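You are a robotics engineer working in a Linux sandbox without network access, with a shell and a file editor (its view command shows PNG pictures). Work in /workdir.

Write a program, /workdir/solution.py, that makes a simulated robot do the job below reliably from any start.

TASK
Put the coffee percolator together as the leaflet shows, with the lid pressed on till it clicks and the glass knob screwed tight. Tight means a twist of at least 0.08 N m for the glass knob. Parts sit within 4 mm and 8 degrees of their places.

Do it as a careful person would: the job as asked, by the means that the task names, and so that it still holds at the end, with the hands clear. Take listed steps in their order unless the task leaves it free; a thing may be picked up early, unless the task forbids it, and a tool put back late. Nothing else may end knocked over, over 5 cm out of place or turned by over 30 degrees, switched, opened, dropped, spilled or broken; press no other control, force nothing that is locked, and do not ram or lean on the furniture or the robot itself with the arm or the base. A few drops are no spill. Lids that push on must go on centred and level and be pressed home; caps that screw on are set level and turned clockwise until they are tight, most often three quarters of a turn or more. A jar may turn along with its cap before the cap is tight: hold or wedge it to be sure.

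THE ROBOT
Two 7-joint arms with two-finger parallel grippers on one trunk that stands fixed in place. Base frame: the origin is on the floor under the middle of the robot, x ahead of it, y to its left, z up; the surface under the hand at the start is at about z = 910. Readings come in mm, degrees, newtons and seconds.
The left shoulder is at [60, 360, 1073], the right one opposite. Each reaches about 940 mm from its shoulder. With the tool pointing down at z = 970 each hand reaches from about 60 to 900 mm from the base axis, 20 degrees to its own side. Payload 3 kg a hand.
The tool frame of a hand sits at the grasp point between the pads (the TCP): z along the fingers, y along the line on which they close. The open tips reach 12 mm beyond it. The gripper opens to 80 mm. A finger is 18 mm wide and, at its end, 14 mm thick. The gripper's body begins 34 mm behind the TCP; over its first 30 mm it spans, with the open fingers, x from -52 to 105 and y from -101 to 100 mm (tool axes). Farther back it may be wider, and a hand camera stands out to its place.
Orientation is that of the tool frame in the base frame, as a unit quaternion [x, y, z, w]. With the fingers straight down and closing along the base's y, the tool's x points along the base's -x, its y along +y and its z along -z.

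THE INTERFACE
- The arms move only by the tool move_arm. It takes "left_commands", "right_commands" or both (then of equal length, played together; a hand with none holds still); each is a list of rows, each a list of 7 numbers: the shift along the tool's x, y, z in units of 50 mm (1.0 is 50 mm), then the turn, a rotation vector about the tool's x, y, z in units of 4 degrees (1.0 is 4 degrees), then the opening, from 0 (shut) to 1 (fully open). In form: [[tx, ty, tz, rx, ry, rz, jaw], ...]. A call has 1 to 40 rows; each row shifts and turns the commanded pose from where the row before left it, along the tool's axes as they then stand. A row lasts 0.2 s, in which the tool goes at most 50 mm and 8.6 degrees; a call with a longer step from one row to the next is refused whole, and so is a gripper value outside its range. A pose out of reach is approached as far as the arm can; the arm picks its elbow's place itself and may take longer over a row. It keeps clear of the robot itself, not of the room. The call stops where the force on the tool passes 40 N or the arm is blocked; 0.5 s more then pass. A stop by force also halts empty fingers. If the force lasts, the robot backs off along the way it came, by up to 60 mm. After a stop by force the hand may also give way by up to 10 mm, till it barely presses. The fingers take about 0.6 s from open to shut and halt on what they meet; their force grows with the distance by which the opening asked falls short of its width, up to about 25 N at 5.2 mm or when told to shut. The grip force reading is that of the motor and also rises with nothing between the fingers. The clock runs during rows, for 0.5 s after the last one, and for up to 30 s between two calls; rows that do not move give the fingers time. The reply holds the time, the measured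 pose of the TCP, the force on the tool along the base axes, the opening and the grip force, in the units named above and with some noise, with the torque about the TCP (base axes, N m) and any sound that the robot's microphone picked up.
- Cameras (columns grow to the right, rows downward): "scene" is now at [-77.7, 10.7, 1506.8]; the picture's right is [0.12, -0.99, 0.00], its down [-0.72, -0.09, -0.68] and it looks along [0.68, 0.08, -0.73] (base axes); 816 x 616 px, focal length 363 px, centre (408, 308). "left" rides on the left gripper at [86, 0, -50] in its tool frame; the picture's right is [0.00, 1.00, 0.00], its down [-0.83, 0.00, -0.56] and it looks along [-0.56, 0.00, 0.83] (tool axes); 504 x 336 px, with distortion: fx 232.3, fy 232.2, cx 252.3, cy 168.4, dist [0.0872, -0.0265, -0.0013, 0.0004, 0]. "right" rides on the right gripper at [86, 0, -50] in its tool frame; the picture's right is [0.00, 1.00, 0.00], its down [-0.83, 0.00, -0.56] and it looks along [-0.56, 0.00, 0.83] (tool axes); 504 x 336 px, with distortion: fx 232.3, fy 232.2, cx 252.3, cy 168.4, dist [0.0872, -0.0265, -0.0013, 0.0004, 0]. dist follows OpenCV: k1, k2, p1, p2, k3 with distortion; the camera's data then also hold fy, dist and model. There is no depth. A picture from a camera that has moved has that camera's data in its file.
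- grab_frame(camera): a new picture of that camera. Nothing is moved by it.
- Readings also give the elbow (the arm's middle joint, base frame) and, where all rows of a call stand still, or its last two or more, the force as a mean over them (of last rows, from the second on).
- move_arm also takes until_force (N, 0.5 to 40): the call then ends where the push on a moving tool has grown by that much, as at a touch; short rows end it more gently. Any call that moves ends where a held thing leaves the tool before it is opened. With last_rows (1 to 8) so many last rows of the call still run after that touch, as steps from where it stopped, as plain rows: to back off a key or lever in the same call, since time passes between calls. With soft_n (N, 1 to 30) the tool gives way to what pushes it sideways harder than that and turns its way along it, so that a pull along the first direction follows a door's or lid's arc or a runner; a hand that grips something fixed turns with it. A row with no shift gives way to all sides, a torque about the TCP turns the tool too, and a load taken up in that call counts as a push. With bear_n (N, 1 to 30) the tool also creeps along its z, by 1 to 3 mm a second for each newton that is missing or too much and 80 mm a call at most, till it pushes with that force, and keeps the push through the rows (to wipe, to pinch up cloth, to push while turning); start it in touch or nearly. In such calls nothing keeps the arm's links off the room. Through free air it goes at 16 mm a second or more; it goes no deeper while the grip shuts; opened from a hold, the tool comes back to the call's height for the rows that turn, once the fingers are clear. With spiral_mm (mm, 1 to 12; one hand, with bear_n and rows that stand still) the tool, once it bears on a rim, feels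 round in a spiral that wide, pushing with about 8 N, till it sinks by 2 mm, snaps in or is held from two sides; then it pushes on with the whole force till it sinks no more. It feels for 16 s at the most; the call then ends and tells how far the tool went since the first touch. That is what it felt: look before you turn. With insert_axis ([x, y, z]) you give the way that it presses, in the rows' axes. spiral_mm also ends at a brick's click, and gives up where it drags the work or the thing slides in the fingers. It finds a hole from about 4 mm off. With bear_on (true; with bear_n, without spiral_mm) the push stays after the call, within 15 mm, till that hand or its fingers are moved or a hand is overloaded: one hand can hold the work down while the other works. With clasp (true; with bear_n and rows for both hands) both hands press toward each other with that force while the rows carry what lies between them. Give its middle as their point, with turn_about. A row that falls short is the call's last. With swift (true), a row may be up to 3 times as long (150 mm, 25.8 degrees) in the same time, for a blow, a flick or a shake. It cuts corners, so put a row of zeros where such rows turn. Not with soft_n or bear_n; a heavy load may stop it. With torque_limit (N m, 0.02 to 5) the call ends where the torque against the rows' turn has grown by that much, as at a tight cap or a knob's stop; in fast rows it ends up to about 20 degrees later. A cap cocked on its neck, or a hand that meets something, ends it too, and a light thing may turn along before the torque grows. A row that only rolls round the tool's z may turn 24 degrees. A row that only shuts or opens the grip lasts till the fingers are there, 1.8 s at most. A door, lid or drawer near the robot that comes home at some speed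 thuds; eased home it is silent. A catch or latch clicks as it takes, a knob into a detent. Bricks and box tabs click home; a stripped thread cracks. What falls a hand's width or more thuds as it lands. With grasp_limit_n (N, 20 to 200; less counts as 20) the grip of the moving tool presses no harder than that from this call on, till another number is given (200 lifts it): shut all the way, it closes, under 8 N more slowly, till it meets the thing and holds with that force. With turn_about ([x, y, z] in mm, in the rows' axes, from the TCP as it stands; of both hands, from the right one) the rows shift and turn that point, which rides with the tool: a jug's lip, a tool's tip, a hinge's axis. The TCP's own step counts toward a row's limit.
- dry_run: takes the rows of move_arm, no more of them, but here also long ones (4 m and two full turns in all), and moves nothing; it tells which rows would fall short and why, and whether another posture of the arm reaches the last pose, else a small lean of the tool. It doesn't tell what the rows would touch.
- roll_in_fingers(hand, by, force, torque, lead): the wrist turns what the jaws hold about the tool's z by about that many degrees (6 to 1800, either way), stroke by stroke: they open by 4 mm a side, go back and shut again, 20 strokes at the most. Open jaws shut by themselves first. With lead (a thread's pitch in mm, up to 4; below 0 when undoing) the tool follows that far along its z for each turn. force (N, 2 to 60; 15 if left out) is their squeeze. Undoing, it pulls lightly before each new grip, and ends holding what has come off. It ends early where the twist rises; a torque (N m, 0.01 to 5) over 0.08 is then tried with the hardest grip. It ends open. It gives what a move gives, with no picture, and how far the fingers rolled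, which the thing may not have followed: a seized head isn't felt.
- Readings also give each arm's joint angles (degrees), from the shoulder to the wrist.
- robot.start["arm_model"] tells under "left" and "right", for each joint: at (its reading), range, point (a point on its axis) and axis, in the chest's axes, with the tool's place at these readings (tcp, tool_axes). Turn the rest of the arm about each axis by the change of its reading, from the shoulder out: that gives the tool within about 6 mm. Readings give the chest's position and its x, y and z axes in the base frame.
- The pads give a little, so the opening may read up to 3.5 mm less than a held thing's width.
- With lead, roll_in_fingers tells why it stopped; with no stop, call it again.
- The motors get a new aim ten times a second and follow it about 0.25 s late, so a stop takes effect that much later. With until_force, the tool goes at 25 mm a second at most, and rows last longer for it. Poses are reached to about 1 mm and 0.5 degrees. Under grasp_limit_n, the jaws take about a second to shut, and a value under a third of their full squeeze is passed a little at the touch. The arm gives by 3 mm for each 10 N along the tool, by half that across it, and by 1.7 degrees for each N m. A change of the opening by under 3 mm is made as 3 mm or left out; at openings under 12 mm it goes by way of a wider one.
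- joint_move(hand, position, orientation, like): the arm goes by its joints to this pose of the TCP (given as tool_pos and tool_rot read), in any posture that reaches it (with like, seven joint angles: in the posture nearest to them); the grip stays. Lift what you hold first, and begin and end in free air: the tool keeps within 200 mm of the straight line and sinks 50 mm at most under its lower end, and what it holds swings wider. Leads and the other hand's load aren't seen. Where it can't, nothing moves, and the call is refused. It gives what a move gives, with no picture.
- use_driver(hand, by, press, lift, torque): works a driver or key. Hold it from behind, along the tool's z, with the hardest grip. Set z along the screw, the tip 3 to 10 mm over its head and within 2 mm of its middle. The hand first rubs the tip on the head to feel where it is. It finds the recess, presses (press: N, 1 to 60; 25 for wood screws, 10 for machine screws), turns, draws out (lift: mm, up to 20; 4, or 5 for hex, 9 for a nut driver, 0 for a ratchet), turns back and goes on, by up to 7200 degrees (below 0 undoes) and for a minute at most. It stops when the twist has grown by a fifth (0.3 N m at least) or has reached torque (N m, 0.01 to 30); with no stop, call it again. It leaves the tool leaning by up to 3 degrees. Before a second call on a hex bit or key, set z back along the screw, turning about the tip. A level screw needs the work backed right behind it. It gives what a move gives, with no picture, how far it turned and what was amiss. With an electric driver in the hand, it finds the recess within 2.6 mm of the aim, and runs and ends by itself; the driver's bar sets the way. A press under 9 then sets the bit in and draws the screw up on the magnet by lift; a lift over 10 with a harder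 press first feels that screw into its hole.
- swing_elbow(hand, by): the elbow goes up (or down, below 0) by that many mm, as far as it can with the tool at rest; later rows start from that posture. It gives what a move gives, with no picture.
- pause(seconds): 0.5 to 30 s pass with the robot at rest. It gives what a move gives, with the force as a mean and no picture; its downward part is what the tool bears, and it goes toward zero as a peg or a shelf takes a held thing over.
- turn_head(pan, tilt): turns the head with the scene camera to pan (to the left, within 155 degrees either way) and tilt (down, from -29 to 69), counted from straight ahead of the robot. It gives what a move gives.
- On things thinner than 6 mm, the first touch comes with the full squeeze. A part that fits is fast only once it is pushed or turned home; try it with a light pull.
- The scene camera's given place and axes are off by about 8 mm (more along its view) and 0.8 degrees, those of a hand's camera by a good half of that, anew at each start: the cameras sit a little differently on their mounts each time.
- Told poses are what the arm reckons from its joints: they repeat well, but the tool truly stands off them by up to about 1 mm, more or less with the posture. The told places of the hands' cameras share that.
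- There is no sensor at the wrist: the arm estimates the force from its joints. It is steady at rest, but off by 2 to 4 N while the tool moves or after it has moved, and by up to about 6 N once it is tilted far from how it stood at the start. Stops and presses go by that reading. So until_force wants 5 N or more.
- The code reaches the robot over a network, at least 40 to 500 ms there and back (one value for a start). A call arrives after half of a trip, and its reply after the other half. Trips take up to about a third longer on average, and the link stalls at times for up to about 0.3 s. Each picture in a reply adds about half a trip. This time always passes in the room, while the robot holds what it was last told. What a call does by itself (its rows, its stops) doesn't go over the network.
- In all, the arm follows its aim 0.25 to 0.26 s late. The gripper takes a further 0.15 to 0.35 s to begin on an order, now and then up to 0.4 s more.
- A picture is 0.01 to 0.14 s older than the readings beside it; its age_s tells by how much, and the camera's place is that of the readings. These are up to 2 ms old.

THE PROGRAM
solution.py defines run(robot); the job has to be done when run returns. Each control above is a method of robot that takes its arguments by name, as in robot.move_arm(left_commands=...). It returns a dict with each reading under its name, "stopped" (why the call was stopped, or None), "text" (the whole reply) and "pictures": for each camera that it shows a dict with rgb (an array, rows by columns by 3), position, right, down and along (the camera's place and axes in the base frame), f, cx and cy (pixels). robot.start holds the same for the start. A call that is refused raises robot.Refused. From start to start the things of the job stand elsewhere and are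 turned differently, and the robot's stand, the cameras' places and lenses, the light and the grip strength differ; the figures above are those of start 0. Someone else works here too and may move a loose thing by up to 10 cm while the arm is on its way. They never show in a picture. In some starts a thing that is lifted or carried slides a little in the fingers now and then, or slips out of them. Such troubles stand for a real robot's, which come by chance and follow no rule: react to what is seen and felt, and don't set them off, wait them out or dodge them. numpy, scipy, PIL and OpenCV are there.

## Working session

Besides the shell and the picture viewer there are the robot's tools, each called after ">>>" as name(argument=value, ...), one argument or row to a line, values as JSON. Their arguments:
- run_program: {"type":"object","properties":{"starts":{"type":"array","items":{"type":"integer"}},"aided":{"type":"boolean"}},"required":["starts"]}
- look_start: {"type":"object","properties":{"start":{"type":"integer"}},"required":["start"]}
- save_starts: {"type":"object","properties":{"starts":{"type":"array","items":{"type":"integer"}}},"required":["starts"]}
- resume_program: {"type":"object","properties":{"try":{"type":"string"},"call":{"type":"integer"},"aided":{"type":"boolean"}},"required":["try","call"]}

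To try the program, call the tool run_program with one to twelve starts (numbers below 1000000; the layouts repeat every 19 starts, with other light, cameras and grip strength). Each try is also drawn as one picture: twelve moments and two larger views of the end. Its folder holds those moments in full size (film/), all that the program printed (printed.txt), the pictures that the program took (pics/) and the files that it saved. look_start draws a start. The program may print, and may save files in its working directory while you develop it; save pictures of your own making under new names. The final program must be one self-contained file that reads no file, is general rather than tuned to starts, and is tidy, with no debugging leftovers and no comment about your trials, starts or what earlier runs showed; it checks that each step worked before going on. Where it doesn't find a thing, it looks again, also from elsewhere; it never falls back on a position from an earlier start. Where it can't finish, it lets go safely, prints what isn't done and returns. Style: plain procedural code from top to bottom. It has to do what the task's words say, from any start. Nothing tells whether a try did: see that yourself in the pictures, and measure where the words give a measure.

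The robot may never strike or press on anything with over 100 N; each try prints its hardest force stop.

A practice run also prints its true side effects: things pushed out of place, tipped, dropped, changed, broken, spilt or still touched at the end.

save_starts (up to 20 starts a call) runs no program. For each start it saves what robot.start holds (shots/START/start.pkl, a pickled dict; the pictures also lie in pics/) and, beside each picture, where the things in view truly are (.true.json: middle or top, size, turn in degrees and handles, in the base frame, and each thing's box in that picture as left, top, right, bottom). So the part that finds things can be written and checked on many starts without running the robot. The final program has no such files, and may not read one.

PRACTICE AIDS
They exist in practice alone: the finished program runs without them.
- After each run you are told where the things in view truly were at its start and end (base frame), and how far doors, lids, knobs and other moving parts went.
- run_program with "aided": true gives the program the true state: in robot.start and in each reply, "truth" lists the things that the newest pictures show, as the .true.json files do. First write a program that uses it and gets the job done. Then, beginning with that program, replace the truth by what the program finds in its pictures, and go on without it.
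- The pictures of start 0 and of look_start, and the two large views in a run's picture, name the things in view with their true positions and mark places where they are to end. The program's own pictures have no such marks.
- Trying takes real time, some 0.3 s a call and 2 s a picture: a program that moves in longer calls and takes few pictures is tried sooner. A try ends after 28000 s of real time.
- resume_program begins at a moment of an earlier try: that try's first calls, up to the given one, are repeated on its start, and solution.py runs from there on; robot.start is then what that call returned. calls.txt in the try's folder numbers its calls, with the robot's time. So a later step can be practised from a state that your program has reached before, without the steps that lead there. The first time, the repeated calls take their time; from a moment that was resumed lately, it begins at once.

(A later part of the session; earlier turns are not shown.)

```bash
cd /workdir && cat src/00* src/10_motion* src/15_parts* src/20_camera*
```

```text
import itertools
import re

import cv2
import numpy as np
from scipy.ndimage import map_coordinates
from scipy.optimize import differential_evolution, least_squares
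from scipy.spatial.transform import Rotation

COUNTER = 910.0
SIDE = {'left': 1, 'right': -1}
SHOULDER = {hand: np.array([60.0, 360.0 * side, 1073.0]) for hand, side in SIDE.items()}
CAMERA_IN_TOOL = np.array([86.0, 0.0, -50.0])
REACH = 697.0
UP = np.array([0.0, 0.0, 1.0])
ARM = {}


# ---------------------------------------------------------------- moving the arms

def tool_axes(yaw, tilt):
    """Fingers down, the camera looking toward yaw; tilt swings the fingers toward yaw."""
    return Rotation.from_euler('ZY', [yaw, -tilt], degrees=True).as_matrix() @ np.diag([-1.0, 1.0, -1.0])


def turn_between(first, second):
    return Rotation.from_matrix(first.T @ second).as_rotvec(degrees=True)


def heading(degrees):
    return np.array([np.cos(np.radians(degrees)), np.sin(np.radians(degrees)), 0.0])


def bearing(origin, point):
    return np.degrees(np.arctan2(point[1] - origin[1], point[0] - origin[0]))


def wrapped(degrees):
    return (degrees + 180) % 360 - 180


def listen(reply):
    """The lid snaps as it latches and pops as it comes loose."""
    for sound in re.findall(r'snap|pop', ' '.join(re.findall(r'heard:.*', reply['text']))):
        ROOM['latched'] = sound == 'snap'


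def take_readings(hand, reply, trust=1.0):
    """Note the readings and draw the reckoned commanded pose toward the measured one."""
    arm = ARM[hand]
    arm['at'] = np.array(reply[hand + '_tool_pos'], float)
    arm['axes'] = Rotation.from_quat(reply[hand + '_tool_rot']).as_matrix()
    arm['width'] = reply[hand + '_grip_width']
    arm['twist'] = reply[hand + '_wrist_torque'][2]
    arm['stopped'] = reply.get('stopped')
    listen(reply)
    slack = turn_between(arm['aim_axes'], arm['axes'])
    if np.linalg.norm(arm['at'] - arm['aim']) > 2.5 or np.linalg.norm(slack) > 2:
        trust = 1.0
    arm['aim'] = arm['aim'] + trust * (arm['at'] - arm['aim'])
    arm['aim_axes'] = arm['aim_axes'] @ Rotation.from_rotvec(trust * slack, degrees=True).as_matrix()
    middle = bearing(SHOULDER[hand], arm['at']) - 45 * SIDE[hand]
    arm['yaw'] = middle + wrapped(bearing((0, 0), arm['aim_axes'][:, 1]) - 90 - middle)
    arm['tilt'] = np.degrees(np.arcsin(-arm['aim_axes'][2, 0]))


def stretch(hand, poses):
    """How far the wrist's centre is from the shoulder at poses of (x, y, z, yaw, tilt)."""
    poses = np.asarray(poses, float)
    yaw, tilt = np.radians(poses[..., 3]), np.radians(poses[..., 4])
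    along = np.stack([np.cos(yaw) * np.sin(tilt), np.sin(yaw) * np.sin(tilt), -np.cos(tilt)], -1)
    back = SHOULDER[hand] - (poses[..., :3] - 207 * along)
    axial = (back * along).sum(-1)
    return np.hypot(axial, np.sqrt((back * back).sum(-1) - axial ** 2) - 88)


def within_reach(hand, poses):
    """The poses, drawn in toward the shoulder as far as the arm needs."""
    poses = np.array(poses, float)
    for _ in range(4):
        out = poses[..., :2] - SHOULDER[hand][:2]
        excess = np.maximum(stretch(hand, poses) - REACH - 5, 0)
        poses[..., :2] -= out * (excess / np.linalg.norm(out, axis=-1))[..., None]
    return poses


def pose_of(hand):
    return np.r_[ARM[hand]['aim'], ARM[hand]['yaw'], ARM[hand]['tilt']]


def raised(pose, by):
    return np.asarray(pose, float) + [0, 0, by, 0, 0]


def line_to(hand, start, goal, step):
    count = int(max(np.linalg.norm((goal - start)[:3]) / step, np.linalg.norm((goal - start)[3:]) / 6.5)) + 1
    return within_reach(hand, np.linspace(start, goal, count + 1)[1:])


def move(robot, hand, *goals, step=38.0, **options):
    """Go through the goal poses in straight lines; tells whether the hand got to the last."""
    arm = ARM[hand]
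    corners = [pose_of(hand)] + [np.asarray(goal, float) for goal in goals]
    poses = np.concatenate([line_to(hand, a, b, step) for a, b in zip(corners, corners[1:])])
    for first in range(0, len(poses), 39):
        rows = []
        for pose in poses[first:first + 39]:
            shift = (pose[:3] - arm['aim']) @ arm['aim_axes']
            shift /= max(1, np.linalg.norm(shift) / 49)
            turn = turn_between(arm['aim_axes'], tool_axes(*pose[3:]))
            turn /= max(1, np.linalg.norm(turn) / 8.5)
            rows.append([*(shift / 50), *(turn / 4), arm['jaw'] / 80])
            arm['aim'] = arm['aim'] + arm['aim_axes'] @ shift
            arm['aim_axes'] = arm['aim_axes'] @ Rotation.from_rotvec(turn, degrees=True).as_matrix()
        rows.append([0] * 6 + [arm['jaw'] / 80])
        reply = robot.move_arm(**{hand + '_commands': np.array(rows, float).tolist()}, **options)
        take_readings(hand, reply, 1.0 if reply['stopped'] else 0.25)
        if reply['stopped'] or np.linalg.norm(arm['at'] - pose[:3]) > 4:
            return False
    return True


def set_jaws(robot, hand, opening):
    ARM[hand]['jaw'] = opening
    reply = robot.move_arm(**{hand + '_commands': [[0.0] * 6 + [opening / 80]] * 3})
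    take_readings(hand, reply, 0.0)
    return ARM[hand]['width']


def wake_arms(robot):
    for hand in SIDE:
        ARM[hand] = dict(aim=np.zeros(3), aim_axes=np.eye(3), jaw=80.0, holds=None, fix=np.zeros(6))
        take_readings(hand, robot.start)


# ---------------------------------------------------------------- the percolator's parts (mm, heights from each foot)

# bulk: cylinders (radius, top) that hold the part; least: the lowest match at which a picture shows it;
# grip, opening, width: height of the grasp, the jaws' opening before it and in it;
# entry, let_go, seat: height of the foot where it meets the pot's parts, where it is let go and where it rests;
# view: height and angle from which the hand that holds it looks at the pot.
PARTS = {
    'pot': dict(bulk=[(54, 135)], least=0.14),
    'stem': dict(bulk=[(29, 10), (9, 132)], least=0.10, grip=120, opening=30, width=8.0,
                 entry=136, let_go=4, seat=4, view=(320, 11)),
    'spring': dict(bulk=[(8, 16)], least=0.15, grip=14, opening=30, width=14.0,
                   entry=136, let_go=107, seat=54, view=(225, 16)),
    'basket': dict(bulk=[(36, 45)], least=0.14, grip=41, opening=25, width=14.3,
                   entry=136, let_go=79, seat=70, view=(225, 13)),
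    'plate': dict(bulk=[(36, 4), (9, 16)], least=0.12, grip=17, opening=36, width=17.0,
                  entry=136, let_go=115, seat=115, view=(225, 15)),
    'lid': dict(bulk=[(51, 10), (35, 15), (17, 31)], least=0.09, grip=33, opening=54, width=32.3,
                entry=136, let_go=129, seat=129, view=(310, 12)),
    'knob': dict(bulk=[(17, 31)], least=0.10, grip=21, opening=54, width=32.8,
                 entry=161, let_go=157, seat=157, view=(240, 21)),
}
ORDER = ['stem', 'spring', 'basket', 'plate', 'lid', 'knob']
PLACE = {}
PARTS_IN = []
NOT_THERE = []
MISSED_GRASPS = []
ROOM = {'latched': False}
CELL = 4.0
TALLEST = 270.0


class Unfinished(Exception):
    pass


# ---------------------------------------------------------------- the hand cameras

TCP_IN_CAMERA = np.array([0.0, 43.0, 89.7])
CIRCLE = np.array([heading(angle) for angle in np.arange(0, 360, 7.5)])
TONES = np.float32([[1 / 3, -1.6], [1 / 3, 0], [1 / 3, 1.6]])


def camera_pose(view, fix=None):
    """Place and axes of a picture's camera, corrected for how it sits on its mount."""
    fix = ARM[view['hand']]['fix'] if fix is None else fix
    axes = view['axes']
    return view['position'] + axes @ fix[:3], axes @ Rotation.from_rotvec(fix[3:6], degrees=True).as_matrix()


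def project(view, points):
    place, axes = camera_pose(view)
    local = (np.asarray(points) - place) @ axes
    x, y = (local[..., k] / np.maximum(local[..., 2], 1e-3) for k in (0, 1))
    k1, k2, p1, p2, k3 = view['dist']
    r2 = np.minimum(x * x + y * y, 2.0)
    gain = 1 + r2 * (k1 + r2 * (k2 + r2 * k3))
    u = view['f'] * (x * gain + 2 * p1 * x * y + p2 * (r2 + 2 * x * x)) + view['cx']
    v = view['fy'] * (y * gain + p1 * (r2 + 2 * y * y) + 2 * p2 * x * y) + view['cy']
    return np.clip(np.stack([u, v], -1), -2000, 2000).astype(np.float32)


def sight_lines(view, pixels):
    lens = np.array([[view['f'], 0, view['cx']], [0, view['fy'], view['cy']], [0, 0, 1]])
    flat = cv2.undistortPointsIter(np.reshape(pixels, (-1, 1, 2)).astype(float), lens, np.array(view['dist'], float),
                                   None, None, (3, 30, 1e-9))[:, 0]
    return np.c_[flat, np.ones(len(flat))]


def sample(image, pixels):
    return cv2.remap(image, pixels, None, cv2.INTER_LINEAR)


def level_grid(box, z, cell):
    """Points of a level plane; box is (x from, x to, y from, y to)."""
    xs, ys = np.arange(box[0], box[1], cell), np.arange(box[2], box[3], cell)
    return np.stack(np.broadcast_arrays(xs[:, None], ys[None], z), -1)


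def hull_mask(view, points, mask):
    cv2.fillConvexPoly(mask, cv2.convexHull(project(view, points).reshape(-1, 2).astype(np.int32)), 0)


def prepare(picture, hand):
    arm = ARM[hand]
    left, _, right = np.linalg.svd(np.array([picture['right'], picture['down'], picture['along']], float).T)
    view = dict(picture, hand=hand, axes=left @ right, position=arm['at'] - left @ right @ TCP_IN_CAMERA,
                cx=picture['cx'] - 0.4, cy=picture['cy'] - 0.4)
    view['log'] = np.log(picture['rgb'].astype(np.float32) + 12)
    tones = cv2.GaussianBlur(view['log'] @ TONES, (0, 0), 0.7)
    view['slopes'] = np.dstack(np.gradient(tones, axis=(1, 0)))
    tint = cv2.GaussianBlur(view['log'][..., 1:] - view['log'][..., :1], (0, 0), 1.2)
    tint -= np.median(tint, (0, 1))
    vivid = (np.abs(tint[..., 0]) > 0.38) | (tint[..., 1] < -0.6)
    view['dull'] = 1 - cv2.dilate(cv2.morphologyEx(np.float32(vivid), cv2.MORPH_OPEN, np.ones((3, 3))), np.ones((7, 7)))
    view['clear'] = np.zeros(picture['rgb'].shape[:2], np.float32)
    view['clear'][3:-3, 3:-3] = 1
    for side in (1, -1):
        for outline in (((-1, 14), (16, 14), (-1, -14), (22, -14)), ((-1, -10), (20, 0), (10, -45), (42, -45))):
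            corners = [(x, side * (arm['width'] / 2 + y), z) for x in (-11, 11) for y, z in outline]
            hull_mask(view, arm['at'] + np.array(corners) @ arm['axes'].T, view['clear'])
    for radius, top in PARTS[arm['holds']]['bulk'] if arm['holds'] in ORDER else ():
        foot = arm['at'] + arm['axes'] @ arm['part']
        hull_mask(view, foot + (radius + 2) * CIRCLE + np.array([-4, top])[:, None, None] * UP, view['clear'])
    return view


def counter_texture(view, grid, cell):
    """The picture laid on a level grid with its shading taken out, and where it is usable."""
    pixels = project(view, grid)
    grey = cv2.remap(view['log'].mean(2), pixels, None, cv2.INTER_CUBIC, borderMode=cv2.BORDER_REPLICATE)
    away = grid - camera_pose(view)[0]
    usable = (sample(view['clear'], pixels) > 0.99) & (np.hypot(away[..., 0], away[..., 1]) < -1.2 * away[..., 2])
    return cv2.GaussianBlur(grey, (0, 0), 0.7) - cv2.GaussianBlur(grey, (0, 0), 4 / cell), usable


def match_patches(views, box, z, cell, reach):
    """Pairs of sight lines that meet on the same patch of the counter's pattern."""
    half = 12
    grid = level_grid(box, z, cell)
    layers = [counter_texture(view, grid, cell) for view in views]
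    whole = [cv2.erode(usable.astype(np.uint8), np.ones((2 * half + 1,) * 2)) > 0 for _, usable in layers]
    edge = half + reach
    pairs = []
    for a in range(len(views)):
        for b in range(a):
            found = []
            for i, j in np.argwhere((whole[a] & whole[b])[edge:-edge:16, edge:-edge:16]) * 16 + edge:
                fit = cv2.matchTemplate(layers[b][0][i - edge:i + edge + 1, j - edge:j + edge + 1],
                                        layers[a][0][i - half:i + half + 1, j - half:j + half + 1],
                                        cv2.TM_CCOEFF_NORMED)
                k, m = np.unravel_index(fit.argmax(), fit.shape)
                if fit[k, m] < 0.6 or not 0 < k < 2 * reach or not 0 < m < 2 * reach:
                    continue
                after, before = fit[[k + 1, k], [m, m + 1]], fit[[k - 1, k], [m, m - 1]]
                bend = 2 * fit[k, m] - after - before
                if bend.min() > 0.04:
                    shift = np.array([k, m]) - reach + 0.5 * (after - before) / bend
                    found.append([grid[i, j], grid[i, j] + np.r_[shift * cell, 0]])
            if len(found) > 3:
                found = np.array(found)
                pairs.append([(views[n], sight_lines(views[n], project(views[n], found[:, k])))
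                              for k, n in enumerate((a, b))])
    return pairs


def on_level(view, lines, z, fix=None):
    place, axes = camera_pose(view, fix)
    lines = lines @ axes.T
    return place + lines * ((z - place[2]) / lines[:, 2])[:, None]


def calibrate(views, box, z=COUNTER):
    """Find how both cameras sit on their mounts and the counter's height; returns height and misfit."""
    for cell, reach, scales in ((2.0, 18, (5, 1.5, 0.5)), (1.5, 4, (0.4,)), (1.2, 3, (0.3,))):
        pairs = []
        for hand in SIDE:
            pairs += match_patches([view for view in views if view['hand'] == hand], box, z, cell, reach)

        def gaps(values):
            fix = dict(zip(SIDE, (values[:6], values[6:12])))
            ends = [[on_level(view, lines, values[12], fix[view['hand']]) for view, lines in pair] for pair in pairs]
            return np.concatenate([(a - b)[:, :2].ravel() for a, b in ends]
                                  + [values[:12] / np.tile([20, 20, 20, 2, 2, 2], 2), (values[12:] - COUNTER) / 10])

        values = np.r_[ARM['left']['fix'], ARM['right']['fix'], z]
        for scale in scales:
            values = least_squares(gaps, values, loss='cauchy', f_scale=scale).x
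        ARM['left']['fix'], ARM['right']['fix'], z = values[:6], values[6:12], values[12]
    return z, np.median(np.abs(gaps(values))), len(gaps(values))cat: 'src/00*': No such file or directory
```

```bash
cd /workdir && cat src/25_find* src/30_room* src/35_fallen*
```

```text
# ---------------------------------------------------------------- finding the parts in pictures

RINGS = {
    'pot': [(45.6, 135, 1), (49.1, 134.3, 0.6)],
    'stem': [(29, 5, 1)],
    'basket': [(32.5, 44.5, 1), (36, 44.5, 0.7), (4.7, 42, 0.4), (7.4, 42, 0.3)],
    'plate': [(35.9, 3.3, 1), (4.9, 16.3, 0.5)],
    'lid': [(50.5, 10.3, 1), (12.3, 30, 0.5), (16.5, 31.5, 0.2)],
    'tip': [(2.5, 136, 1)],
}
HULLS = {
    'knob': [(11.5, 0), (16.2, 8.5), (16.2, 21.5), (13.7, 26.3), (6, 30.5)],
    'spring': [(7, 0.7), (7, 15.3)],
}
HANDLE = [(60, 116), (68, 116), (76, 115), (84, 110), (88, 100), (88, 88), (88, 76), (88, 64), (86, 52)]
FINE = 1.5


def laid_flat(view, box, z):
    """The picture's log colours on a level grid, where they are usable, and where they are dull as steel or glass."""
    grid = level_grid(box, z, FINE)
    pixels = project(view, grid)
    away = grid - camera_pose(view)[0]
    usable = (sample(view['clear'], pixels) > 0.99) & (np.hypot(away[..., 0], away[..., 1]) < -1.5 * away[..., 2])
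    usable = cv2.erode(usable.astype(np.float32), np.ones((5, 5)))
    return sample(view['log'], pixels), usable, usable * sample(view['dull'], pixels)


def unhidden(view, name):
    """The view without the stretches that the other parts cover."""
    clear = view['clear'].copy()
    for x, y, radius, top in columns(skip=[name, ARM[view['hand']]['holds']]):
        hull_mask(view, [x, y, 0] + radius * CIRCLE + np.array([ROOM['z'], top])[:, None, None] * UP, clear)
    return dict(view, clear=clear)


def polar_kernel(reach):
    steps = FINE * np.arange(-int(reach / FINE), int(reach / FINE) + 1)
    return np.hypot(steps[:, None], steps[None]), np.arctan2(steps[None], steps[:, None])


def spread(image, kernel, total=None):
    return cv2.filter2D(image, -1, kernel / (total or kernel.sum()), borderType=cv2.BORDER_CONSTANT)


def ring_scores(view, name, box, z):
    """For each place of the foot: how well edges follow the part's circles, and how much of them is in view."""
    score = seen = 0
    for radius, height, weight in RINGS[name]:
        flat, usable, dull = laid_flat(view, box, z + height)
        tones = cv2.GaussianBlur(flat @ TONES, (0, 0), 0.7)
        down, across = np.gradient(tones, axis=(0, 1))
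        strength = dull / ((down ** 2 + across ** 2).sum(2) + 0.02 ** 2)
        out, angle = polar_kernel(radius + 4)
        ring = np.exp(-0.5 * (out - radius) ** 2)
        total = ring.sum() * sum(w for _, _, w in RINGS[name]) / weight
        score += spread((down ** 2 - across ** 2).sum(2) * strength, ring * np.cos(2 * angle), total)
        score += spread(2 * (down * across).sum(2) * strength, ring * np.sin(2 * angle), total)
        seen += spread(usable, ring, total)
    return score, seen


def blob_contrast(layer, radius, around):
    """By how much a disc stands above all that lies round it."""
    out, angle = polar_kernel(around[1])
    ring = (out > around[0]) & (out < around[1])
    sides = [spread(layer, ring * (np.cos(angle - side) > 0.85)) for side in np.radians(range(0, 360, 45))]
    return spread(layer, 1.0 * (out < radius)) - np.sort(sides, 0)[-2:].mean(0)


def blob_scores(view, name, box, z):
    """The same for the knob, by its green tint, and for the spring, by its dark bore and its glinting coils."""
    flat, usable, dull = laid_flat(unhidden(view, name), box, z + (15 if name == 'knob' else 9))
    disc = 1.0 * (polar_kernel(30)[0] < (22 if name == 'knob' else 11))
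    seen = 1.0 * (spread(usable, disc) > 0.97)
    if name == 'knob':
        cues = [blob_contrast(flat @ np.float32([-1, 0.7, 0.3]), 14, (22, 28)) / 0.16]
    else:
        grey = flat.mean(2)
        ground = cv2.medianBlur(np.uint8(grey * 45), 25) / np.float32(45)
        slope = np.hypot(*np.gradient(cv2.GaussianBlur(grey, (0, 0), 0.6)))
        cues = [cv2.dilate(blob_contrast(-grey, 3.5, (8, 13)), np.ones((3, 3))) / 0.6,
                blob_contrast(np.minimum(np.abs(grey - ground), 0.5), 7, (14, 24)) / 0.25,
                blob_contrast(np.minimum(slope, 0.2), 7, (14, 24)) / 0.08]
    return np.clip(cues, 0, 1).mean(0) * seen * (spread(dull, disc) > 0.85), seen


def scan(views, name, box, z):
    """Places of a level grid and how much the part seems to stand at each, from 0 to about 1."""
    score, seen = 0, 0
    for view in views:
        fit, part = (ring_scores if name in RINGS else blob_scores)(view, name, box, z)
        score, seen = score + fit, seen + part
    return level_grid(box, z, FINE), score / np.maximum(seen, 0.7 + 0.15 * len(views))


def outline(view, name, foot, axes=np.eye(3)):
    """Points on a part's edges, counted from its foot, with their normals in the picture and their weights."""
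    if name in RINGS:
        loops = np.array([radius * CIRCLE + height * UP for radius, height, _ in RINGS[name]]) @ axes.T
        weights = [weight for _, _, weight in RINGS[name]]
    else:
        points = np.vstack([radius * CIRCLE + height * UP for radius, height in HULLS[name]]) @ axes.T
        pixels = project(view, foot + points)
        hull = cv2.convexHull(pixels, returnPoints=False).ravel()
        hull = np.r_[hull, hull[0]]
        way = np.r_[0, np.cumsum(np.linalg.norm(np.diff(pixels[hull], axis=0), axis=1))]
        steps = np.linspace(0, way[-1], len(CIRCLE), endpoint=False)
        loops, weights = np.array([np.interp(steps, way, points[hull, k]) for k in range(3)]).T[None], [1]
    pixels = project(view, foot + loops)
    normals = (np.roll(pixels, 1, 1) - np.roll(pixels, -1, 1))[..., ::-1] * [1, -1]
    normals /= np.linalg.norm(normals, axis=-1, keepdims=True) + 1e-6
    return loops.reshape(-1, 3), normals.reshape(-1, 2), np.repeat(weights, len(CIRCLE)) / sum(weights) / len(CIRCLE)


def edge_match(view, feet, points, normals, weights):
    """How well the picture's edges follow an outline set at each of these places."""
    pixels = project(view, feet[:, None] + points)
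    slopes = sample(view['slopes'], pixels).reshape(pixels.shape + (2,))
    across = np.linalg.norm(np.einsum('knit,ni->knt', slopes, normals), axis=-1)
    along = np.linalg.norm(np.einsum('knit,ni->knt', slopes, normals[:, ::-1] * [1, -1]), axis=-1)
    seen = sample(view['clear'], pixels) * weights
    return ((across / (across + 0.12) - along / (along + 0.12)) * seen).sum(1) / np.maximum(seen.sum(1), 0.7)


def refine(view, name, foot, reach=4.0):
    """The place near this one where the part fits the picture best, and how well it fits."""
    for span, step in ((reach, 0.5), (0.5, 0.125)):
        feet = foot + level_grid((-span, span + 0.01) * 2, 0, step).reshape(-1, 3)
        match = edge_match(view, feet, *outline(view, name, foot))
        foot = feet[match.argmax()]
    return foot, match.max()


def peaks(grid, score, count):
    """The best places, well apart from each other, with their scores."""
    found, score = [], score.copy()
    for _ in range(count):
        best = np.unravel_index(score.argmax(), score.shape)
        found.append((grid[best], score[best]))
        score[np.linalg.norm(grid - grid[best], axis=-1) < 18] = -1
    return found


def handle_bearing(views, pot):
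    """The direction of the pot's black handle."""
    angles = np.arange(0, 360, 2)
    ways = np.array([heading(angle) for angle in angles])
    path = np.array([pot + out * ways + height * UP for out, height in HANDLE])
    score = seen = 0
    for view in views:
        clear = view['clear'].copy()
        hull_mask(view, pot + 54 * CIRCLE + np.array([0, 138])[:, None, None] * UP, clear)
        pixels = project(view, path)
        grey, shown = sample(view['log'].mean(2), pixels), sample(clear, pixels) > 0.99
        sides = np.minimum(*[np.roll(np.where(shown, grey, 9), by, 1) for by in (-8, 8)])
        shown &= sides < 9
        score, seen = score + (np.clip((sides - grey) / 0.7, -0.3, 1) * shown).sum(0), seen + shown.sum(0)
    score = score / np.maximum(seen, 3 + len(views))
    score = np.mean([np.roll(score, by) for by in range(-2, 3)], 0)
    return angles[score.argmax()]


# ---------------------------------------------------------------- free room over the counter

def front_edge(views):
    """The x at which the bright counter begins."""
    grid = level_grid((300, 800, -250, 250), COUNTER, 4.0)
    steps = 0
    for view in views:
        pixels = project(view, grid)
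        grey, clear = sample(view['log'], pixels).mean(2), sample(view['clear'], pixels)
        steps = steps + (np.clip(grey[4:] - grey[:-4], -0.5, 0.5) * clear[4:] * clear[:-4]).sum(1)
    return grid[2 + np.argmax(steps), 0, 0]


def map_counter(views):
    """Map the other things: where views agree on the counter's pattern, it is bare and their sight lines are free."""
    box, z = ROOM['box'], ROOM['z']
    grid = level_grid(box, z, 2.0)
    layers = []
    for view in views:
        texture, usable = counter_texture(view, grid, 2.0)
        texture = np.clip(texture, -0.06, 0.06)
        layers.append((texture / (np.sqrt(cv2.GaussianBlur(texture ** 2, (0, 0), 3)) + 1e-4), usable))
    votes = np.zeros((len(views),) + grid.shape[:2], np.uint8)
    for a in range(len(views)):
        for b in range(a):
            if np.linalg.norm(views[a]['position'] - views[b]['position']) > 60:
                alike = cv2.GaussianBlur(layers[a][0] * layers[b][0], (0, 0), 3) > 0.55
                votes[[a, b]] += alike & layers[a][1] & layers[b][1]
    grid = level_grid(box, z, CELL)
    height, confirmed = np.full(grid.shape[:2], 100, np.float32), 0
    for view, agreed in zip(views, votes):
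        bare = cv2.morphologyEx((agreed >= 2).astype(np.uint8), cv2.MORPH_OPEN, np.ones((7, 7)))
        confirmed = confirmed + bare[::2, ::2]
        place = camera_pose(view)[0]
        for level in range(0, 100, 8):
            below = place[:2] + (grid[..., :2] - place[:2]) * (place[2] - z) / (place[2] - z - level)
            cells = ((below - [box[0], box[2]]) / 2.0).astype(np.float32)
            free = cv2.remap(bare, cells[..., 1], cells[..., 0], cv2.INTER_NEAREST) > 0
            height[free] = np.minimum(height[free], level)
    taken = (confirmed < 2) & (grid[..., 0] > ROOM['edge'] + 20) & (gaps_to(grid, columns()) > 18)
    taken = cv2.morphologyEx(taken.astype(np.uint8), cv2.MORPH_OPEN, np.ones((4, 4)))
    tall = cv2.morphologyEx(cv2.morphologyEx(taken, cv2.MORPH_CLOSE, np.ones((6, 6))), cv2.MORPH_OPEN, np.ones((25, 25)))
    tall &= cv2.dilate((height > 90).astype(np.uint8), np.ones((21, 21)))
    ROOM['to_any'] = CELL * cv2.distanceTransform(1 - taken, cv2.DIST_L2, 5)
    ROOM['to_tall'] = CELL * cv2.distanceTransform(1 - tall, cv2.DIST_L2, 5)
    ROOM['low'] = cv2.GaussianBlur(cv2.dilate(height * taken, np.ones((5, 5))), (0, 0), 1.5)


def look_up(layer, points):
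    box, layer = ROOM['box'], ROOM[layer]
    i = np.clip(np.rint((points[..., 0] - box[0]) / CELL), 0, layer.shape[0] - 1).astype(int)
    j = np.clip(np.rint((points[..., 1] - box[2]) / CELL), 0, layer.shape[1] - 1).astype(int)
    return layer[i, j]


def pot_columns(at):
    stands = [(0, 54, 135), (68, 11, 124), (88, 11, 124), (-68, 13, 100), (-88, 13, 130)]
    stands += [(0, radius, PARTS[name]['seat'] + top) for name in PARTS_IN[4:] for radius, top in PARTS[name]['bulk']]
    return [(*(at + out * heading(ROOM['handle']))[:2], radius, at[2] + top) for out, radius, top in stands]


def columns(skip=()):
    """The parts as upright cylinders (x, y, radius, z of the top)."""
    found = []
    for name, at in PLACE.items():
        if name == 'pot' and name not in skip:
            found += pot_columns(at)
        elif name not in skip:
            found += [(*at[:2], radius, at[2] + top) for radius, top in PARTS[name]['bulk']]
    return found


def hand_points(hand, poses, opening, holds=None):
    """Points on the underside of the hand, the wrist and what the hand holds, for each pose."""
    ring = np.array([heading(angle) for angle in range(0, 360, 30)])
    points = [(x, side * (opening / 2 + y), z) for x in (-9, 9) for side in (1, -1)
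              for y, z in ((0, 12), (14, 12), (16, -8), (26, -28))]
    points += [(x, y, -34) for x in (-27, 0, 27) for y in np.linspace(-101, 101, 13)]
    points += [(x, y, z) for y in (-16, 16) for x, z in ((-52, -38), (-52, -75), (55, -55), (80, -40), (110, -50))]
    points += [(x, side * 95, -115) for x in (-30, 30) for side in (1, -1)]
    points = np.vstack([points, 46 * ring - 100 * UP, 60 * ring - 160 * UP])
    poses = np.atleast_2d(poses)
    axes = Rotation.from_euler('ZY', poses[:, 3:] * [1, -1], degrees=True).as_matrix() * [-1, 1, -1]
    parts = [poses[:, None, :3] + points @ axes.transpose(0, 2, 1)]
    along = axes[:, :, 2]
    wrist = poses[:, :3] - 207 * along
    inward = SHOULDER[hand] - wrist
    offset = inward - along * (inward * along).sum(1, keepdims=True)
    joint = wrist + 88 * offset / np.linalg.norm(offset, axis=1, keepdims=True)
    inward *= [1, 1, 0] / np.linalg.norm(inward[:, :2], axis=1, keepdims=True)
    parts.append((0.7 * joint + 0.3 * wrist + 74 * along)[:, None] + 40 * ring @ axes.transpose(0, 2, 1))
    for back in (0, 60, 120):
        parts.append((joint + back * inward + (0.2 * back - 60) * UP)[:, None] + 55 * ring)
    if holds:
        drop = PARTS[holds].get('grip', 135) + 3
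        parts.append(poses[:, None, :3] + PARTS[holds]['bulk'][0][0] * ring - drop * UP)
    return np.concatenate(parts, 1)


def gaps_to(points, cylinders):
    gap = np.full(points.shape[:-1], 200.0)
    for x, y, radius, top in cylinders:
        aside = np.hypot(points[..., 0] - x, points[..., 1] - y) - radius
        gap = np.minimum(gap, np.hypot(np.maximum(aside, 0), np.maximum(points[..., 2] - top, 0)))
    return gap


def gap_cost(gap):
    return 30 * np.exp(-gap / 10) + 300 * (gap < 6)


def crowding(points, cylinders):
    """Cost of each set of points for coming near the parts, tall things and low clutter."""
    above = points[..., 2] - ROOM['z']
    to_tall = np.hypot(look_up('to_tall', points), np.maximum(above - TALLEST, 0))
    sunk = np.maximum(look_up('low', points) - above, 0)
    return gap_cost(gaps_to(points, cylinders).min(-1)) + gap_cost(to_tall.min(-1) - 4) + 0.15 * sunk.max(-1) \
        + 0.01 * sunk.sum(-1)


def travel(robot, hand, goal):
    """Up, across at a height that clears everything, and down to the goal."""
    arm, start, goal = ARM[hand], pose_of(hand), np.asarray(goal, float)
    cylinders = columns(skip=[arm['holds']])
    for z in np.arange(max(start[2], goal[2]), 1340, 15):
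        corners = raised(start, z - start[2]), raised(goal, z - goal[2])
        points = hand_points(hand, line_to(hand, *corners, 15.0), arm['jaw'], arm['holds'])
        if crowding(points, cylinders).max() < 5:
            break
    return move(robot, hand, *corners, goal)


# ---------------------------------------------------------------- finding a part that has fallen over

EDGES = {
    'stem': [(28, 3)] + [(2, height) for height in range(12, 132, 6)],
    'spring': [(6, 1), (6, 8), (6, 15)],
    'basket': [(35, 44), (33, 1), (6, 42)],
    'plate': [(35, 2), (7, 15)],
    'lid': [(50, 10), (45, 1), (14, 30)],
    'knob': [(11, 1), (15, 9), (15, 21), (8, 29)],
}
# Of a part on its side: where along its axis it may be taken, its width there, and how far the hand may tilt to set it down.
LYING = {
    'stem': ((84, 96, 108), 8.0, (-65, 55)),
    'spring': ((8,), 14.0, (-45, 24)),
    'basket': ((22,), 70.0, (-55, 32)),
    'knob': ((15,), 32.8, (-45, 24)),
}
VOXEL = 2.5


def new_edges(before, now):
    """Where a picture has sharp edges that an earlier one from the same pose has not."""
    old, new = [np.linalg.norm(view['slopes'], axis=-1) for view in (before, now)]
    pixels = np.stack(np.meshgrid(*[np.arange(n) for n in new.shape[::-1]]), -1)[::24, ::24]
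    ground = on_level(now, sight_lines(now, pixels), ROOM['z'])
    warp = cv2.findHomography(pixels.reshape(-1, 2), project(before, ground), cv2.LMEDS)[0]
    old = cv2.warpPerspective(old, warp, new.shape[::-1], flags=cv2.INTER_LINEAR + cv2.WARP_INVERSE_MAP)
    return cv2.GaussianBlur(np.clip((new - 1.1 * cv2.dilate(old, np.ones((3, 3)))) / 0.06, 0, 1), (0, 0), 1.2)


def change_volume(views, known):
    """For points over the counter, apart from the known cylinders: how far all pictures show something new there."""
    edges = [np.log(new_edges(*pair) + 0.15) for pair in zip(ROOM['first'], views)]
    layers = []
    for height in np.arange(0, 80, VOXEL):
        grid = level_grid(ROOM['box'], ROOM['z'] + height, VOXEL)
        total, seen = 0, 0
        for view, new in zip(views, edges):
            pixels = project(view, grid)
            shown = sample(view['clear'], pixels) > 0.99
            total, seen = total + sample(new, pixels) * shown, seen + shown
        layers.append(np.exp((total + np.log(0.15)) / (seen + 1)) * (gaps_to(grid, known) > 3))
    return np.stack(layers, -1)


def find_fallen(views, name):
    """The likeliest pose of a part among what is new: (score, foot, direction of its top, lean from upright)."""
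    volume = change_volume(views, columns(skip=[name]))
    origin = np.array([ROOM['box'][0], ROOM['box'][2], ROOM['z']])
    points = np.vstack([radius * CIRCLE[::2 if radius > 12 else 6 if radius > 4 else 24] + height * UP
                        for radius, height in EDGES[name]])
    middle = points.mean(0)

    def placed(values, points):
        turned = (points - middle) @ Rotation.from_euler('ZY', values[3:].T, degrees=True).as_matrix().transpose(0, 2, 1)
        return turned + values[:3].T[:, None] - turned[..., 2].min(1)[:, None, None] * UP

    def misfit(values):
        return -map_coordinates(volume, ((placed(values, points) - origin) / VOXEL).T, order=1).mean(0)

    blobs = cv2.GaussianBlur((volume ** 3).mean(2), (0, 0), 3)
    fits = [differential_evolution(misfit, [(x - 50, x + 50), (y - 50, y + 50), (z, z + 25), (-200, 200), (0, 180)],
                                   popsize=40, maxiter=150, tol=1e-3, seed=0, polish=False, vectorized=True, updating='deferred')
            for (x, y, z), _ in peaks(level_grid(ROOM['box'], ROOM['z'], VOXEL), blobs, 8)]
    best = min(fits, key=lambda fit: fit.fun)
    log('fallen', name, np.array([-f.fun for f in fits]) * 100, best.x)  #DEV
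    axes = Rotation.from_euler('ZY', best.x[3:], degrees=True)
    return -best.fun, placed(best.x[:, None], points)[0].mean(0) - axes.apply(middle), *best.x[3:]
```

```bash
cd /workdir && cat src/40_look* src/50_job*
```

```text
# ---------------------------------------------------------------- looking round

def other(hand):
    return 'left' if hand == 'right' else 'right'


def nearer_hand(point):
    return min(SIDE, key=lambda hand: np.linalg.norm(point - SHOULDER[hand]))


def park(robot, hand):
    goal = np.array([340, 470 * SIDE[hand], 1260, 0, 0])
    if np.linalg.norm(ARM[hand]['at'] - goal[:3]) > 20:
        move(robot, hand, raised(pose_of(hand), max(0, 1225 - ARM[hand]['at'][2])), goal)


def look(robot, hand):
    reply = robot.grab_frame(camera=hand)
    listen(reply)
    return prepare(reply['pictures'][hand], hand)


def viewing_pose(point, yaw, tilt, z, angle):
    """The pose at height z whose camera sees the point at this angle from the fingers' direction."""
    axes = tool_axes(yaw, tilt)
    line = axes @ [-np.sin(np.radians(angle)), 0, np.cos(np.radians(angle))]
    start = point - axes @ CAMERA_IN_TOOL
    return np.r_[start + line * (z - start[2]) / line[2], yaw, tilt]


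def survey(robot, middle=40):
    """Pictures of the counter from above, by both hands and from all sides of this y."""
    views = []
    for hand in SIDE:
        park(robot, hand)
    for hand, side in SIDE.items():
        set_jaws(robot, hand, 80)
        move(robot, hand, (580, middle + 130 * side, 1220, -90 * side, -15))
        views.append(look(robot, hand))
        edge = ROOM.setdefault('edge', front_edge(views))
        for x, y, yaw, tilt in ((150, 400, -100, -20), (280, 400, -180, -25), (290, 150, -195, -35),
                                (130, 130, -185, -10), (90, 260, -10, 5), (130, 330, 80, -15)):
            move(robot, hand, (edge + x, middle + y * side, 1220, yaw * side, tilt))
            views.append(look(robot, hand))
        park(robot, hand)
    ROOM['box'] = (edge - 60, edge + 500, -620, 720)
    return views


def shape_of(name):
    """What to look for and the height of its foot: a pot that has its lid on is told by the lid."""
    return ('lid', PARTS['lid']['seat']) if name == 'pot' and 'lid' in PARTS_IN else (name, 0)


def candidates(views, name, box, count):
    """The likeliest places of a part on the counter, with their scores."""
    shape, height = shape_of(name)
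    grid, score = scan(views, shape, box, ROOM['z'] + height)
    grid[..., 2] = ROOM['z']
    depth = grid[..., 0] - ROOM['edge']
    score *= (depth > 0) * np.clip((450 - depth) / 120, 0.3, 1)
    for neighbour, at in PLACE.items():
        if neighbour != name and all(arm['holds'] != neighbour for arm in ARM.values()):
            apart = PARTS[neighbour]['bulk'][0][0] + PARTS[name]['bulk'][0][0] / 2
            score *= np.linalg.norm(grid - at, axis=-1) > apart - 4
    for missing, at in NOT_THERE if len(views) > 1 else ():
        score *= 1 - 0.35 * (missing == name) * (np.linalg.norm(grid - at, axis=-1) < 12)
    return peaks(grid, score, count)


def find_parts(views):
    """Note the likeliest place of each part that is still on the counter and map what else is there."""
    PLACE.clear()
    scores = {}
    for name in ('pot', 'lid', 'basket', 'plate', 'stem', 'knob', 'spring'):
        if name not in PARTS_IN:
            box = (ROOM['edge'] - 60, ROOM['edge'] + 460, -560, 640)
            at, scores[name] = candidates(views, name, box, 1)[0]
            PLACE[name] = at
        if name == 'pot':
            ROOM['handle'], ROOM['handle_seen_at'] = handle_bearing(views, at), at
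    map_counter(views)
    log('found', ROOM['handle'], {n: (PLACE[n][:2].round().tolist(), round(float(scores[n]), 2)) for n in PLACE})  #DEV
    return scores


def find_handle(robot):
    """Look at the pot from three sides for the direction of its handle."""
    pot = PLACE['pot']
    hand = nearer_hand(pot)
    park(robot, other(hand))
    set_jaws(robot, hand, 80)
    views = []
    for turn in (-170, 70, -50):
        yaw = bearing(SHOULDER[hand], pot) + turn * SIDE[hand]
        travel(robot, hand, viewing_pose(pot + 100 * UP, yaw, 0, 1220, 26))
        views.append(look(robot, hand))
    ROOM['handle'], ROOM['handle_seen_at'] = handle_bearing(views, pot), pot
    log('handle', ROOM['handle'])  #DEV


def spot(view, name):
    """Find a part in one near picture, where it was or moved from there; tells whether it shows."""
    before = PLACE[name]
    shape, height = shape_of(name)
    best = PARTS[shape]['least'], None
    for at, score in candidates([view], name, before[[0, 0, 1, 1]] + [-170, 170, -170, 170], 4):
        foot, fit = refine(view, shape, at + height * UP, 7.0)
        match = score * fit * (1.6 if np.linalg.norm((foot - before)[:2]) < 6 else 1)
        if match > best[0]:
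            best = match, foot - height * UP
    log('spot', name, round(best[0], 2), best[1], off(name, best[1]))  #DEV
    if best[1] is not None:
        PLACE[name] = best[1]
    return best[1] is not None


def search(robot, hand, name):
    """Look for a part that is not where it was: from higher up, then all over the counter."""
    yaw = bearing(SHOULDER[hand], PLACE[name]) - 90 * SIDE[hand]
    travel(robot, hand, viewing_pose(PLACE[name], yaw, 0, 1220, 24))
    if not spot(look(robot, hand), name):
        NOT_THERE.append((name, PLACE[name]))
        search_counter(robot, name)


def search_counter(robot, name):
    """Survey the counter anew for a part, and stand it up if it has fallen over."""
    for middle in (40, 40, -5, 85):
        views = survey(robot, middle)
        standing = find_parts(views)[name]
        if middle == 40 and name != 'pot':
            score, foot, direction, lean = find_fallen(views, name)
            if score > 0.3 and lean > 45 and standing < 0.5:
                if stand_up(robot, name, foot, direction, lean):
                    return
                continue
        if standing > 0.4:
            return
    raise Unfinished(f'the {name} was not found standing on the counter and could not be stood up')


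def stem_tip(view, reach=9.0):
    """The point of the counter under the stem's tip, or None if no tip shows near the pot's middle."""
    foot, fit = refine(view, 'tip', PLACE['pot'], reach)
    log('tip', round(fit, 2), (foot - PLACE['pot']).round(1), off('stem', foot))  #DEV
    return foot if fit > 0.2 else None


# ---------------------------------------------------------------- choosing how to take a part

def grip_height(name, tilt):
    """A tilted finger reaches lower with its corner, so it grips a little higher."""
    tilt = np.radians(np.abs(tilt))
    return PARTS[name]['grip'] + 12 * np.cos(tilt) + 9 * np.sin(tilt) - 12


def round_poses(hand, point, tilts):
    """Poses at a point for every turn that the wrist can take and these tilts."""
    turns = bearing(SHOULDER[hand], point) + SIDE[hand] * np.arange(-195, 100, 15)
    return np.array([[*point, yaw, tilt] for tilt in tilts for yaw in turns])


def reaches_pot(hand, name, pot, tilts):
    tilts = np.atleast_1d(tilts)
    poses = np.tile([*pot, bearing(SHOULDER[hand], pot) + 180, 0], (len(tilts), 1))
    poses[:, 2] += PARTS[name]['entry'] + PARTS[name]['grip'] + 14
    poses[:, 4] = tilts
    return (stretch(hand, poses) < REACH - 4) & (tilts >= -25)


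def miss_cost(hand, poses):
    """Cost of poses for being like one that came to nothing."""
    return sum(60 * (np.abs(poses - pose) < [12, 12, 12, 40, 15]).all(1) for by, pose in MISSED_GRASPS if by == hand)


def grasps(name, at):
    """Per hand: the poses that take a part standing here, their points and their cost apart from the pot."""
    found = {}
    for hand in SIDE:
        poses = round_poses(hand, at, (0, -12, -24, -36))
        poses[:, 2] += grip_height(name, poses[:, 4])
        poses = poses[np.maximum(stretch(hand, poses), stretch(hand, raised(poses, 45))) < REACH + 3]
        if len(poses):
            points = hand_points(hand, poses, PARTS[name]['opening'])
            turn = np.abs(poses[:, 3] - bearing(SHOULDER[hand], at) + 60 * SIDE[hand])
            cost = crowding(points, columns(skip=[name, 'pot'])) + 0.5 * np.abs(poses[:, 4]) + 0.01 * turn
            found[hand] = poses, points, cost + 0.01 * stretch(hand, poses) + miss_cost(hand, poses)
    return found


def best_grasp(name, found, pot):
    """(cost, hand, pose, whether that hand can go on to the pot with this tilt)."""
    best = 1000.0, None, None, False
    for hand, (poses, points, cost) in found.items():
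        direct = reaches_pot(hand, name, pot, poses[:, 4])
        cost = cost + gap_cost(gaps_to(points, pot_columns(pot)).min(-1)) + 45 * ~direct
        k = cost.argmin()
        if cost[k] < best[0]:
            best = cost[k], hand, poses[k], direct[k]
    return best


def free_spots(name, radius):
    """Places on the bare counter with room for a part of this radius."""
    edge = ROOM['edge']
    spots = level_grid((edge + radius + 8, edge + 270 - radius, -400, 500), ROOM['z'], 15.0).reshape(-1, 3)
    room = np.minimum(look_up('to_any', spots), gaps_to(spots, columns(skip=[name])))
    return spots[room > radius + 12]


def overreach(pot):
    """Cost of a place of the pot for the hand that has to work upright on top of it."""
    excess = stretch(nearer_hand(pot), [*(pot + 200 * UP), 0, 0]) - REACH
    return 600 * (excess > 0) + max(excess + 30, 0)


# ---------------------------------------------------------------- taking, carrying and setting down

def holding(hand):
    return ARM[hand]['holds'] and abs(ARM[hand]['width'] - ARM[hand]['held_width']) < 3


def take_hold(hand, name, foot, width):
    """Note how the part lies in the shut fingers; tells whether they are as far apart as it is wide."""
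    arm = ARM[hand]
    arm.update(holds=name, held_width=width, upright=arm['tilt'], part=(foot - arm['at']) @ arm['axes'] * [1, 0, 1])
    return holding(hand)


def let_go(robot, hand, opening, rise=70):
    set_jaws(robot, hand, opening)
    ARM[hand]['holds'] = None
    move(robot, hand, raised(pose_of(hand), rise), step=20.0)


def come_over(robot, hand, name, pose, heights):
    """Come down over a part, looking at it at each height; the corrected pose, or None if that is off."""
    for height in heights:
        before = PLACE[name]
        if not travel(robot, hand, raised(pose, height)) and ARM[hand]['stopped']:
            MISSED_GRASPS.append((hand, pose))
            move(robot, hand, raised(pose_of(hand), 60))
            return None
        if not spot(look(robot, hand), name):
            search(robot, hand, name)
            return None
        if np.linalg.norm(PLACE[name] - before) > 10:
            return None
        pose = pose + np.r_[PLACE[name] - before, 0, 0]
    return pose


def close_in(robot, hand, pose):
    """Lower the open fingers the last stretch and shut them; tells whether they got there."""
    if move(robot, hand, raised(pose, 30)) and move(robot, hand, pose, step=5.0, until_force=8):
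        set_jaws(robot, hand, 0)
        return True
    return False


def pick(robot, name, hand, pose):
    """Take a standing part and lift it a little; tells whether the fingers got hold of it."""
    park(robot, other(hand))
    set_jaws(robot, hand, PARTS[name]['opening'])
    pose = come_over(robot, hand, name, pose, (150, 55))
    if pose is None:
        return False
    if close_in(robot, hand, pose) and take_hold(hand, name, PLACE[name], PARTS[name]['width']):
        move(robot, hand, raised(pose, 25), step=10.0)
        return True
    MISSED_GRASPS.append((hand, pose))
    let_go(robot, hand, PARTS[name]['opening'])
    return False


def carrying_pose(hand, foot, yaw):
    """The pose that brings the held part upright with its foot at this point."""
    arm = ARM[hand]
    return np.r_[foot - tool_axes(yaw, arm['upright']) @ arm['part'], yaw, arm['upright']]


def set_down(robot, hand, at, pose):
    """Set the held part down with this pose, unless it is lost on the way; tells whether it is there."""
    arm = ARM[hand]
    name = arm['holds']
    if not holding(hand) or not travel(robot, hand, raised(pose, 25)) or not holding(hand):
        return False
    move(robot, hand, raised(pose, -2), step=3.0, until_force=6)
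    PLACE[name] = at
    let_go(robot, hand, min(arm['held_width'] + 24, 80))
    return True


def set_aside(robot, hand, avoid=None):
    """Set the held part down where a hand can best take it to the pot, away from the point to avoid."""
    name = ARM[hand]['holds']
    options = []
    for at in free_spots(name, PARTS[name]['bulk'][0][0])[::5]:
        poses = np.array([carrying_pose(hand, at, pose[3]) for pose in round_poses(hand, at, [0])])
        poses = poses[stretch(hand, raised(poses, 45)) < REACH]
        if len(poses) and (avoid is None or np.linalg.norm(at - avoid) > 130):
            cost = crowding(hand_points(hand, poses, PARTS[name]['opening']), columns(skip=[name]))
            cost += 0.1 * np.abs(poses[:, 4]) * np.abs(poses[:, 3] - bearing(SHOULDER[hand], at) + 60 * SIDE[hand]) / 90
            onward = best_grasp(name, grasps(name, at), PLACE['pot'])
            total = cost.min() + onward[0] + 100 * (not onward[3]) + 0.02 * np.linalg.norm(at - PLACE[name])
            options.append((total, at, poses[cost.argmin()]))
    for total, at, pose in sorted(options, key=lambda option: option[0])[:3]:
        log('aside', name, round(total), at, pose)  #DEV
        if set_down(robot, hand, at, pose) or not holding(hand):
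            return
        move(robot, hand, raised(pose_of(hand), 40))
    raise Unfinished(f'there is no room to set the {name} down')


def stand_up(robot, name, foot, direction, lean):
    """Take a fallen part across its axis, swing it upright with the wrist and set it down; tells whether it was."""
    waists, width, (least, most) = LYING.get(name, ((), 0, (0, 0)))
    turned = Rotation.from_euler('ZY', [direction, lean], degrees=True)
    opening = min(width + 20, 80)
    best = 600.0, None, None, None
    for hand, waist, sense, tilt in itertools.product(SIDE, waists, (1, -1), (-36, -24, -12, 0, 12, 22)):
        middle = bearing(SHOULDER[hand], foot) - 47 * SIDE[hand]
        turn = wrapped(direction + 90 * (1 - sense) - middle)
        pose = np.r_[foot + turned.apply(waist * UP), middle + turn, tilt]
        points = hand_points(hand, pose, opening)
        short = max(ROOM['z'] + 2 - points[0, :16, 2].min(), 0)
        pose, points = raised(pose, short), points + short * UP
        end = np.clip(tilt + sense * lean, least, most)
        cost = crowding(points, columns(skip=[name]))[0] + miss_cost(hand, pose[None]) + 2 * short
        cost += 0.08 * (tilt + sense * lean - end) ** 2 + 0.01 * stretch(hand, pose)
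        cost += 1000 * (abs(turn) > 150 or stretch(hand, raised(pose, 40)) > REACH or points[..., 2].min() < ROOM['z'])
        if cost < best[0]:
            best = cost, hand, pose, end
    _, hand, pose, end = best
    log('stand_up', name, best)  #DEV
    if hand is None:
        return False
    arm = ARM[hand]
    PLACE[name] = np.r_[foot[:2], ROOM['z']]
    set_jaws(robot, hand, opening)
    travel(robot, hand, raised(pose, 90))
    look(robot, hand)  #DEV
    if not close_in(robot, hand, pose) or not take_hold(hand, name, foot, width):
        MISSED_GRASPS.append((hand, pose))
        let_go(robot, hand, opening)
        return False
    body = foot + turned.apply(np.vstack([radius * CIRCLE + height * UP for radius, height in EDGES[name]]))
    body = (body - arm['at']) @ arm['axes'] @ tool_axes(0, end).T
    lowest = min(body[:, 2].min() - 1, hand_points(hand, [0, 0, 1000, 0, end], opening)[0, :65, 2].min() - 1005)
    arm.update(upright=end, part=np.r_[body[:len(CIRCLE), :2].mean(0), lowest] @ tool_axes(0, end))
    move(robot, hand, raised(pose, 40), step=10.0)
    set_aside(robot, hand)
    if arm['holds']:
        let_go(robot, hand, opening)
        return False
    return True


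def clear_the_way(robot, name):
    """Set aside the loose part that most bars the way to this one; tells whether there was one."""
    options = []
    for neighbour in [part for part in PLACE if part not in (name, 'pot')]:
        at = PLACE.pop(neighbour)
        cost = best_grasp(name, grasps(name, PLACE[name]), PLACE['pot'])[0]
        PLACE[neighbour] = at
        taking, hand, pose, _ = best_grasp(neighbour, grasps(neighbour, at), PLACE['pot'])
        if max(cost, taking) < 300:
            options.append((cost + taking, neighbour, hand, pose))
    if options:
        _, neighbour, hand, pose = min(options, key=lambda option: option[0])
        if pick(robot, neighbour, hand, pose):
            set_aside(robot, hand, avoid=PLACE[name])
        if ARM[hand]['holds']:
            let_go(robot, hand, 60)
            search_counter(robot, neighbour)
    return bool(options)


def rim_grasp(to):
    """(cost, hand, pose) of the best pinch of the pot's rim for taking it to this place."""
    pot = PLACE['pot']
    best = 1000.0, None, None
    for hand in SIDE:
        for side in (90, -90):
            poses = round_poses(hand, pot + 135 * UP, [0])
            poses[:, :3] += 49 * np.array([heading(yaw + side) for yaw in poses[:, 3]])
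            cost = 1000.0 * (np.abs(wrapped(2 * (poses[:, 3] + side - ROOM['handle']))) < 50) + miss_cost(hand, poses)
            for ends in (poses, poses + np.r_[to - pot, 0, 0]):
                turn = np.abs(ends[:, 3] - bearing(SHOULDER[hand], ends[0]) + 45 * SIDE[hand])
                cost += crowding(hand_points(hand, ends, 24), columns(skip=['pot']))
                cost += 1000 * ((stretch(hand, raised(ends, 25)) > REACH + 3) | (turn > 152))
                cost += 0.005 * stretch(hand, ends)
            if cost.min() < best[0]:
                best = cost.min(), hand, poses[cost.argmin()]
    return best


def way_is_free(start, end):
    """Whether the pot, its handle and its spout pass everything on the straight way."""
    way = np.linspace(start, end, 12)
    cylinders = columns(skip=['pot'])
    gaps = [gaps_to(way, cylinders) - 54, look_up('to_any', way) - 56, look_up('to_tall', way) - 110]
    gaps += [gaps_to(way + out * heading(ROOM['handle']) + 35 * UP, cylinders) - 18 for out in (-80, 80)]
    return all(gap.min() >= min(gap[0] - 3, 8) for gap in gaps)


def better_pot_place(names):
    """Where to move the pot if no hand reaches over it upright or it bars the way to a part; else None."""
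    pot = PLACE['pot']
    found = {name: grasps(name, PLACE[name]) for name in names}

    def trouble(at):
        costs = [best_grasp(name, found[name], at)[0] for name in names] + [overreach(at)]
        urgent = len(costs) if names[0] == 'lid' else 1
        return sum(costs[:urgent]) + np.minimum(costs[urgent:], 170).sum()

    best = trouble(pot) - 120, None
    for at in free_spots('pot', 54):
        if np.linalg.norm(at - pot) < 220 and way_is_free(pot, at):
            cost = trouble(at) + 0.1 * np.linalg.norm(at - pot)
            if cost < best[0]:
                best = min(best, (cost + rim_grasp(at)[0], at), key=lambda option: option[0])
    log('room', round(trouble(pot)), round(best[0]), best[1])  #DEV
    return best[1]


def move_pot(robot, to):
    """Pinch the pot's rim and set it down at this place."""
    _, hand, pose = rim_grasp(to)
    park(robot, other(hand))
    set_jaws(robot, hand, 24)
    pose = come_over(robot, hand, 'pot', pose, (150, 60))
    if pose is None:
        return
    shift = np.r_[to - PLACE['pot'], 0, 0]
    if close_in(robot, hand, pose) and 0.5 < ARM[hand]['width'] < 8:
        move(robot, hand, raised(pose, 6), raised(pose + shift, 6), raised(pose + shift, 1), step=10.0)
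        PLACE['pot'] = PLACE['pot'] + (ARM[hand]['at'] - pose[:3]) * [1, 1, 0]
    else:
        MISSED_GRASPS.append((hand, pose))
    let_go(robot, hand, 24, 110)
    if not spot(look(robot, hand), 'pot'):
        search(robot, hand, 'pot')
```

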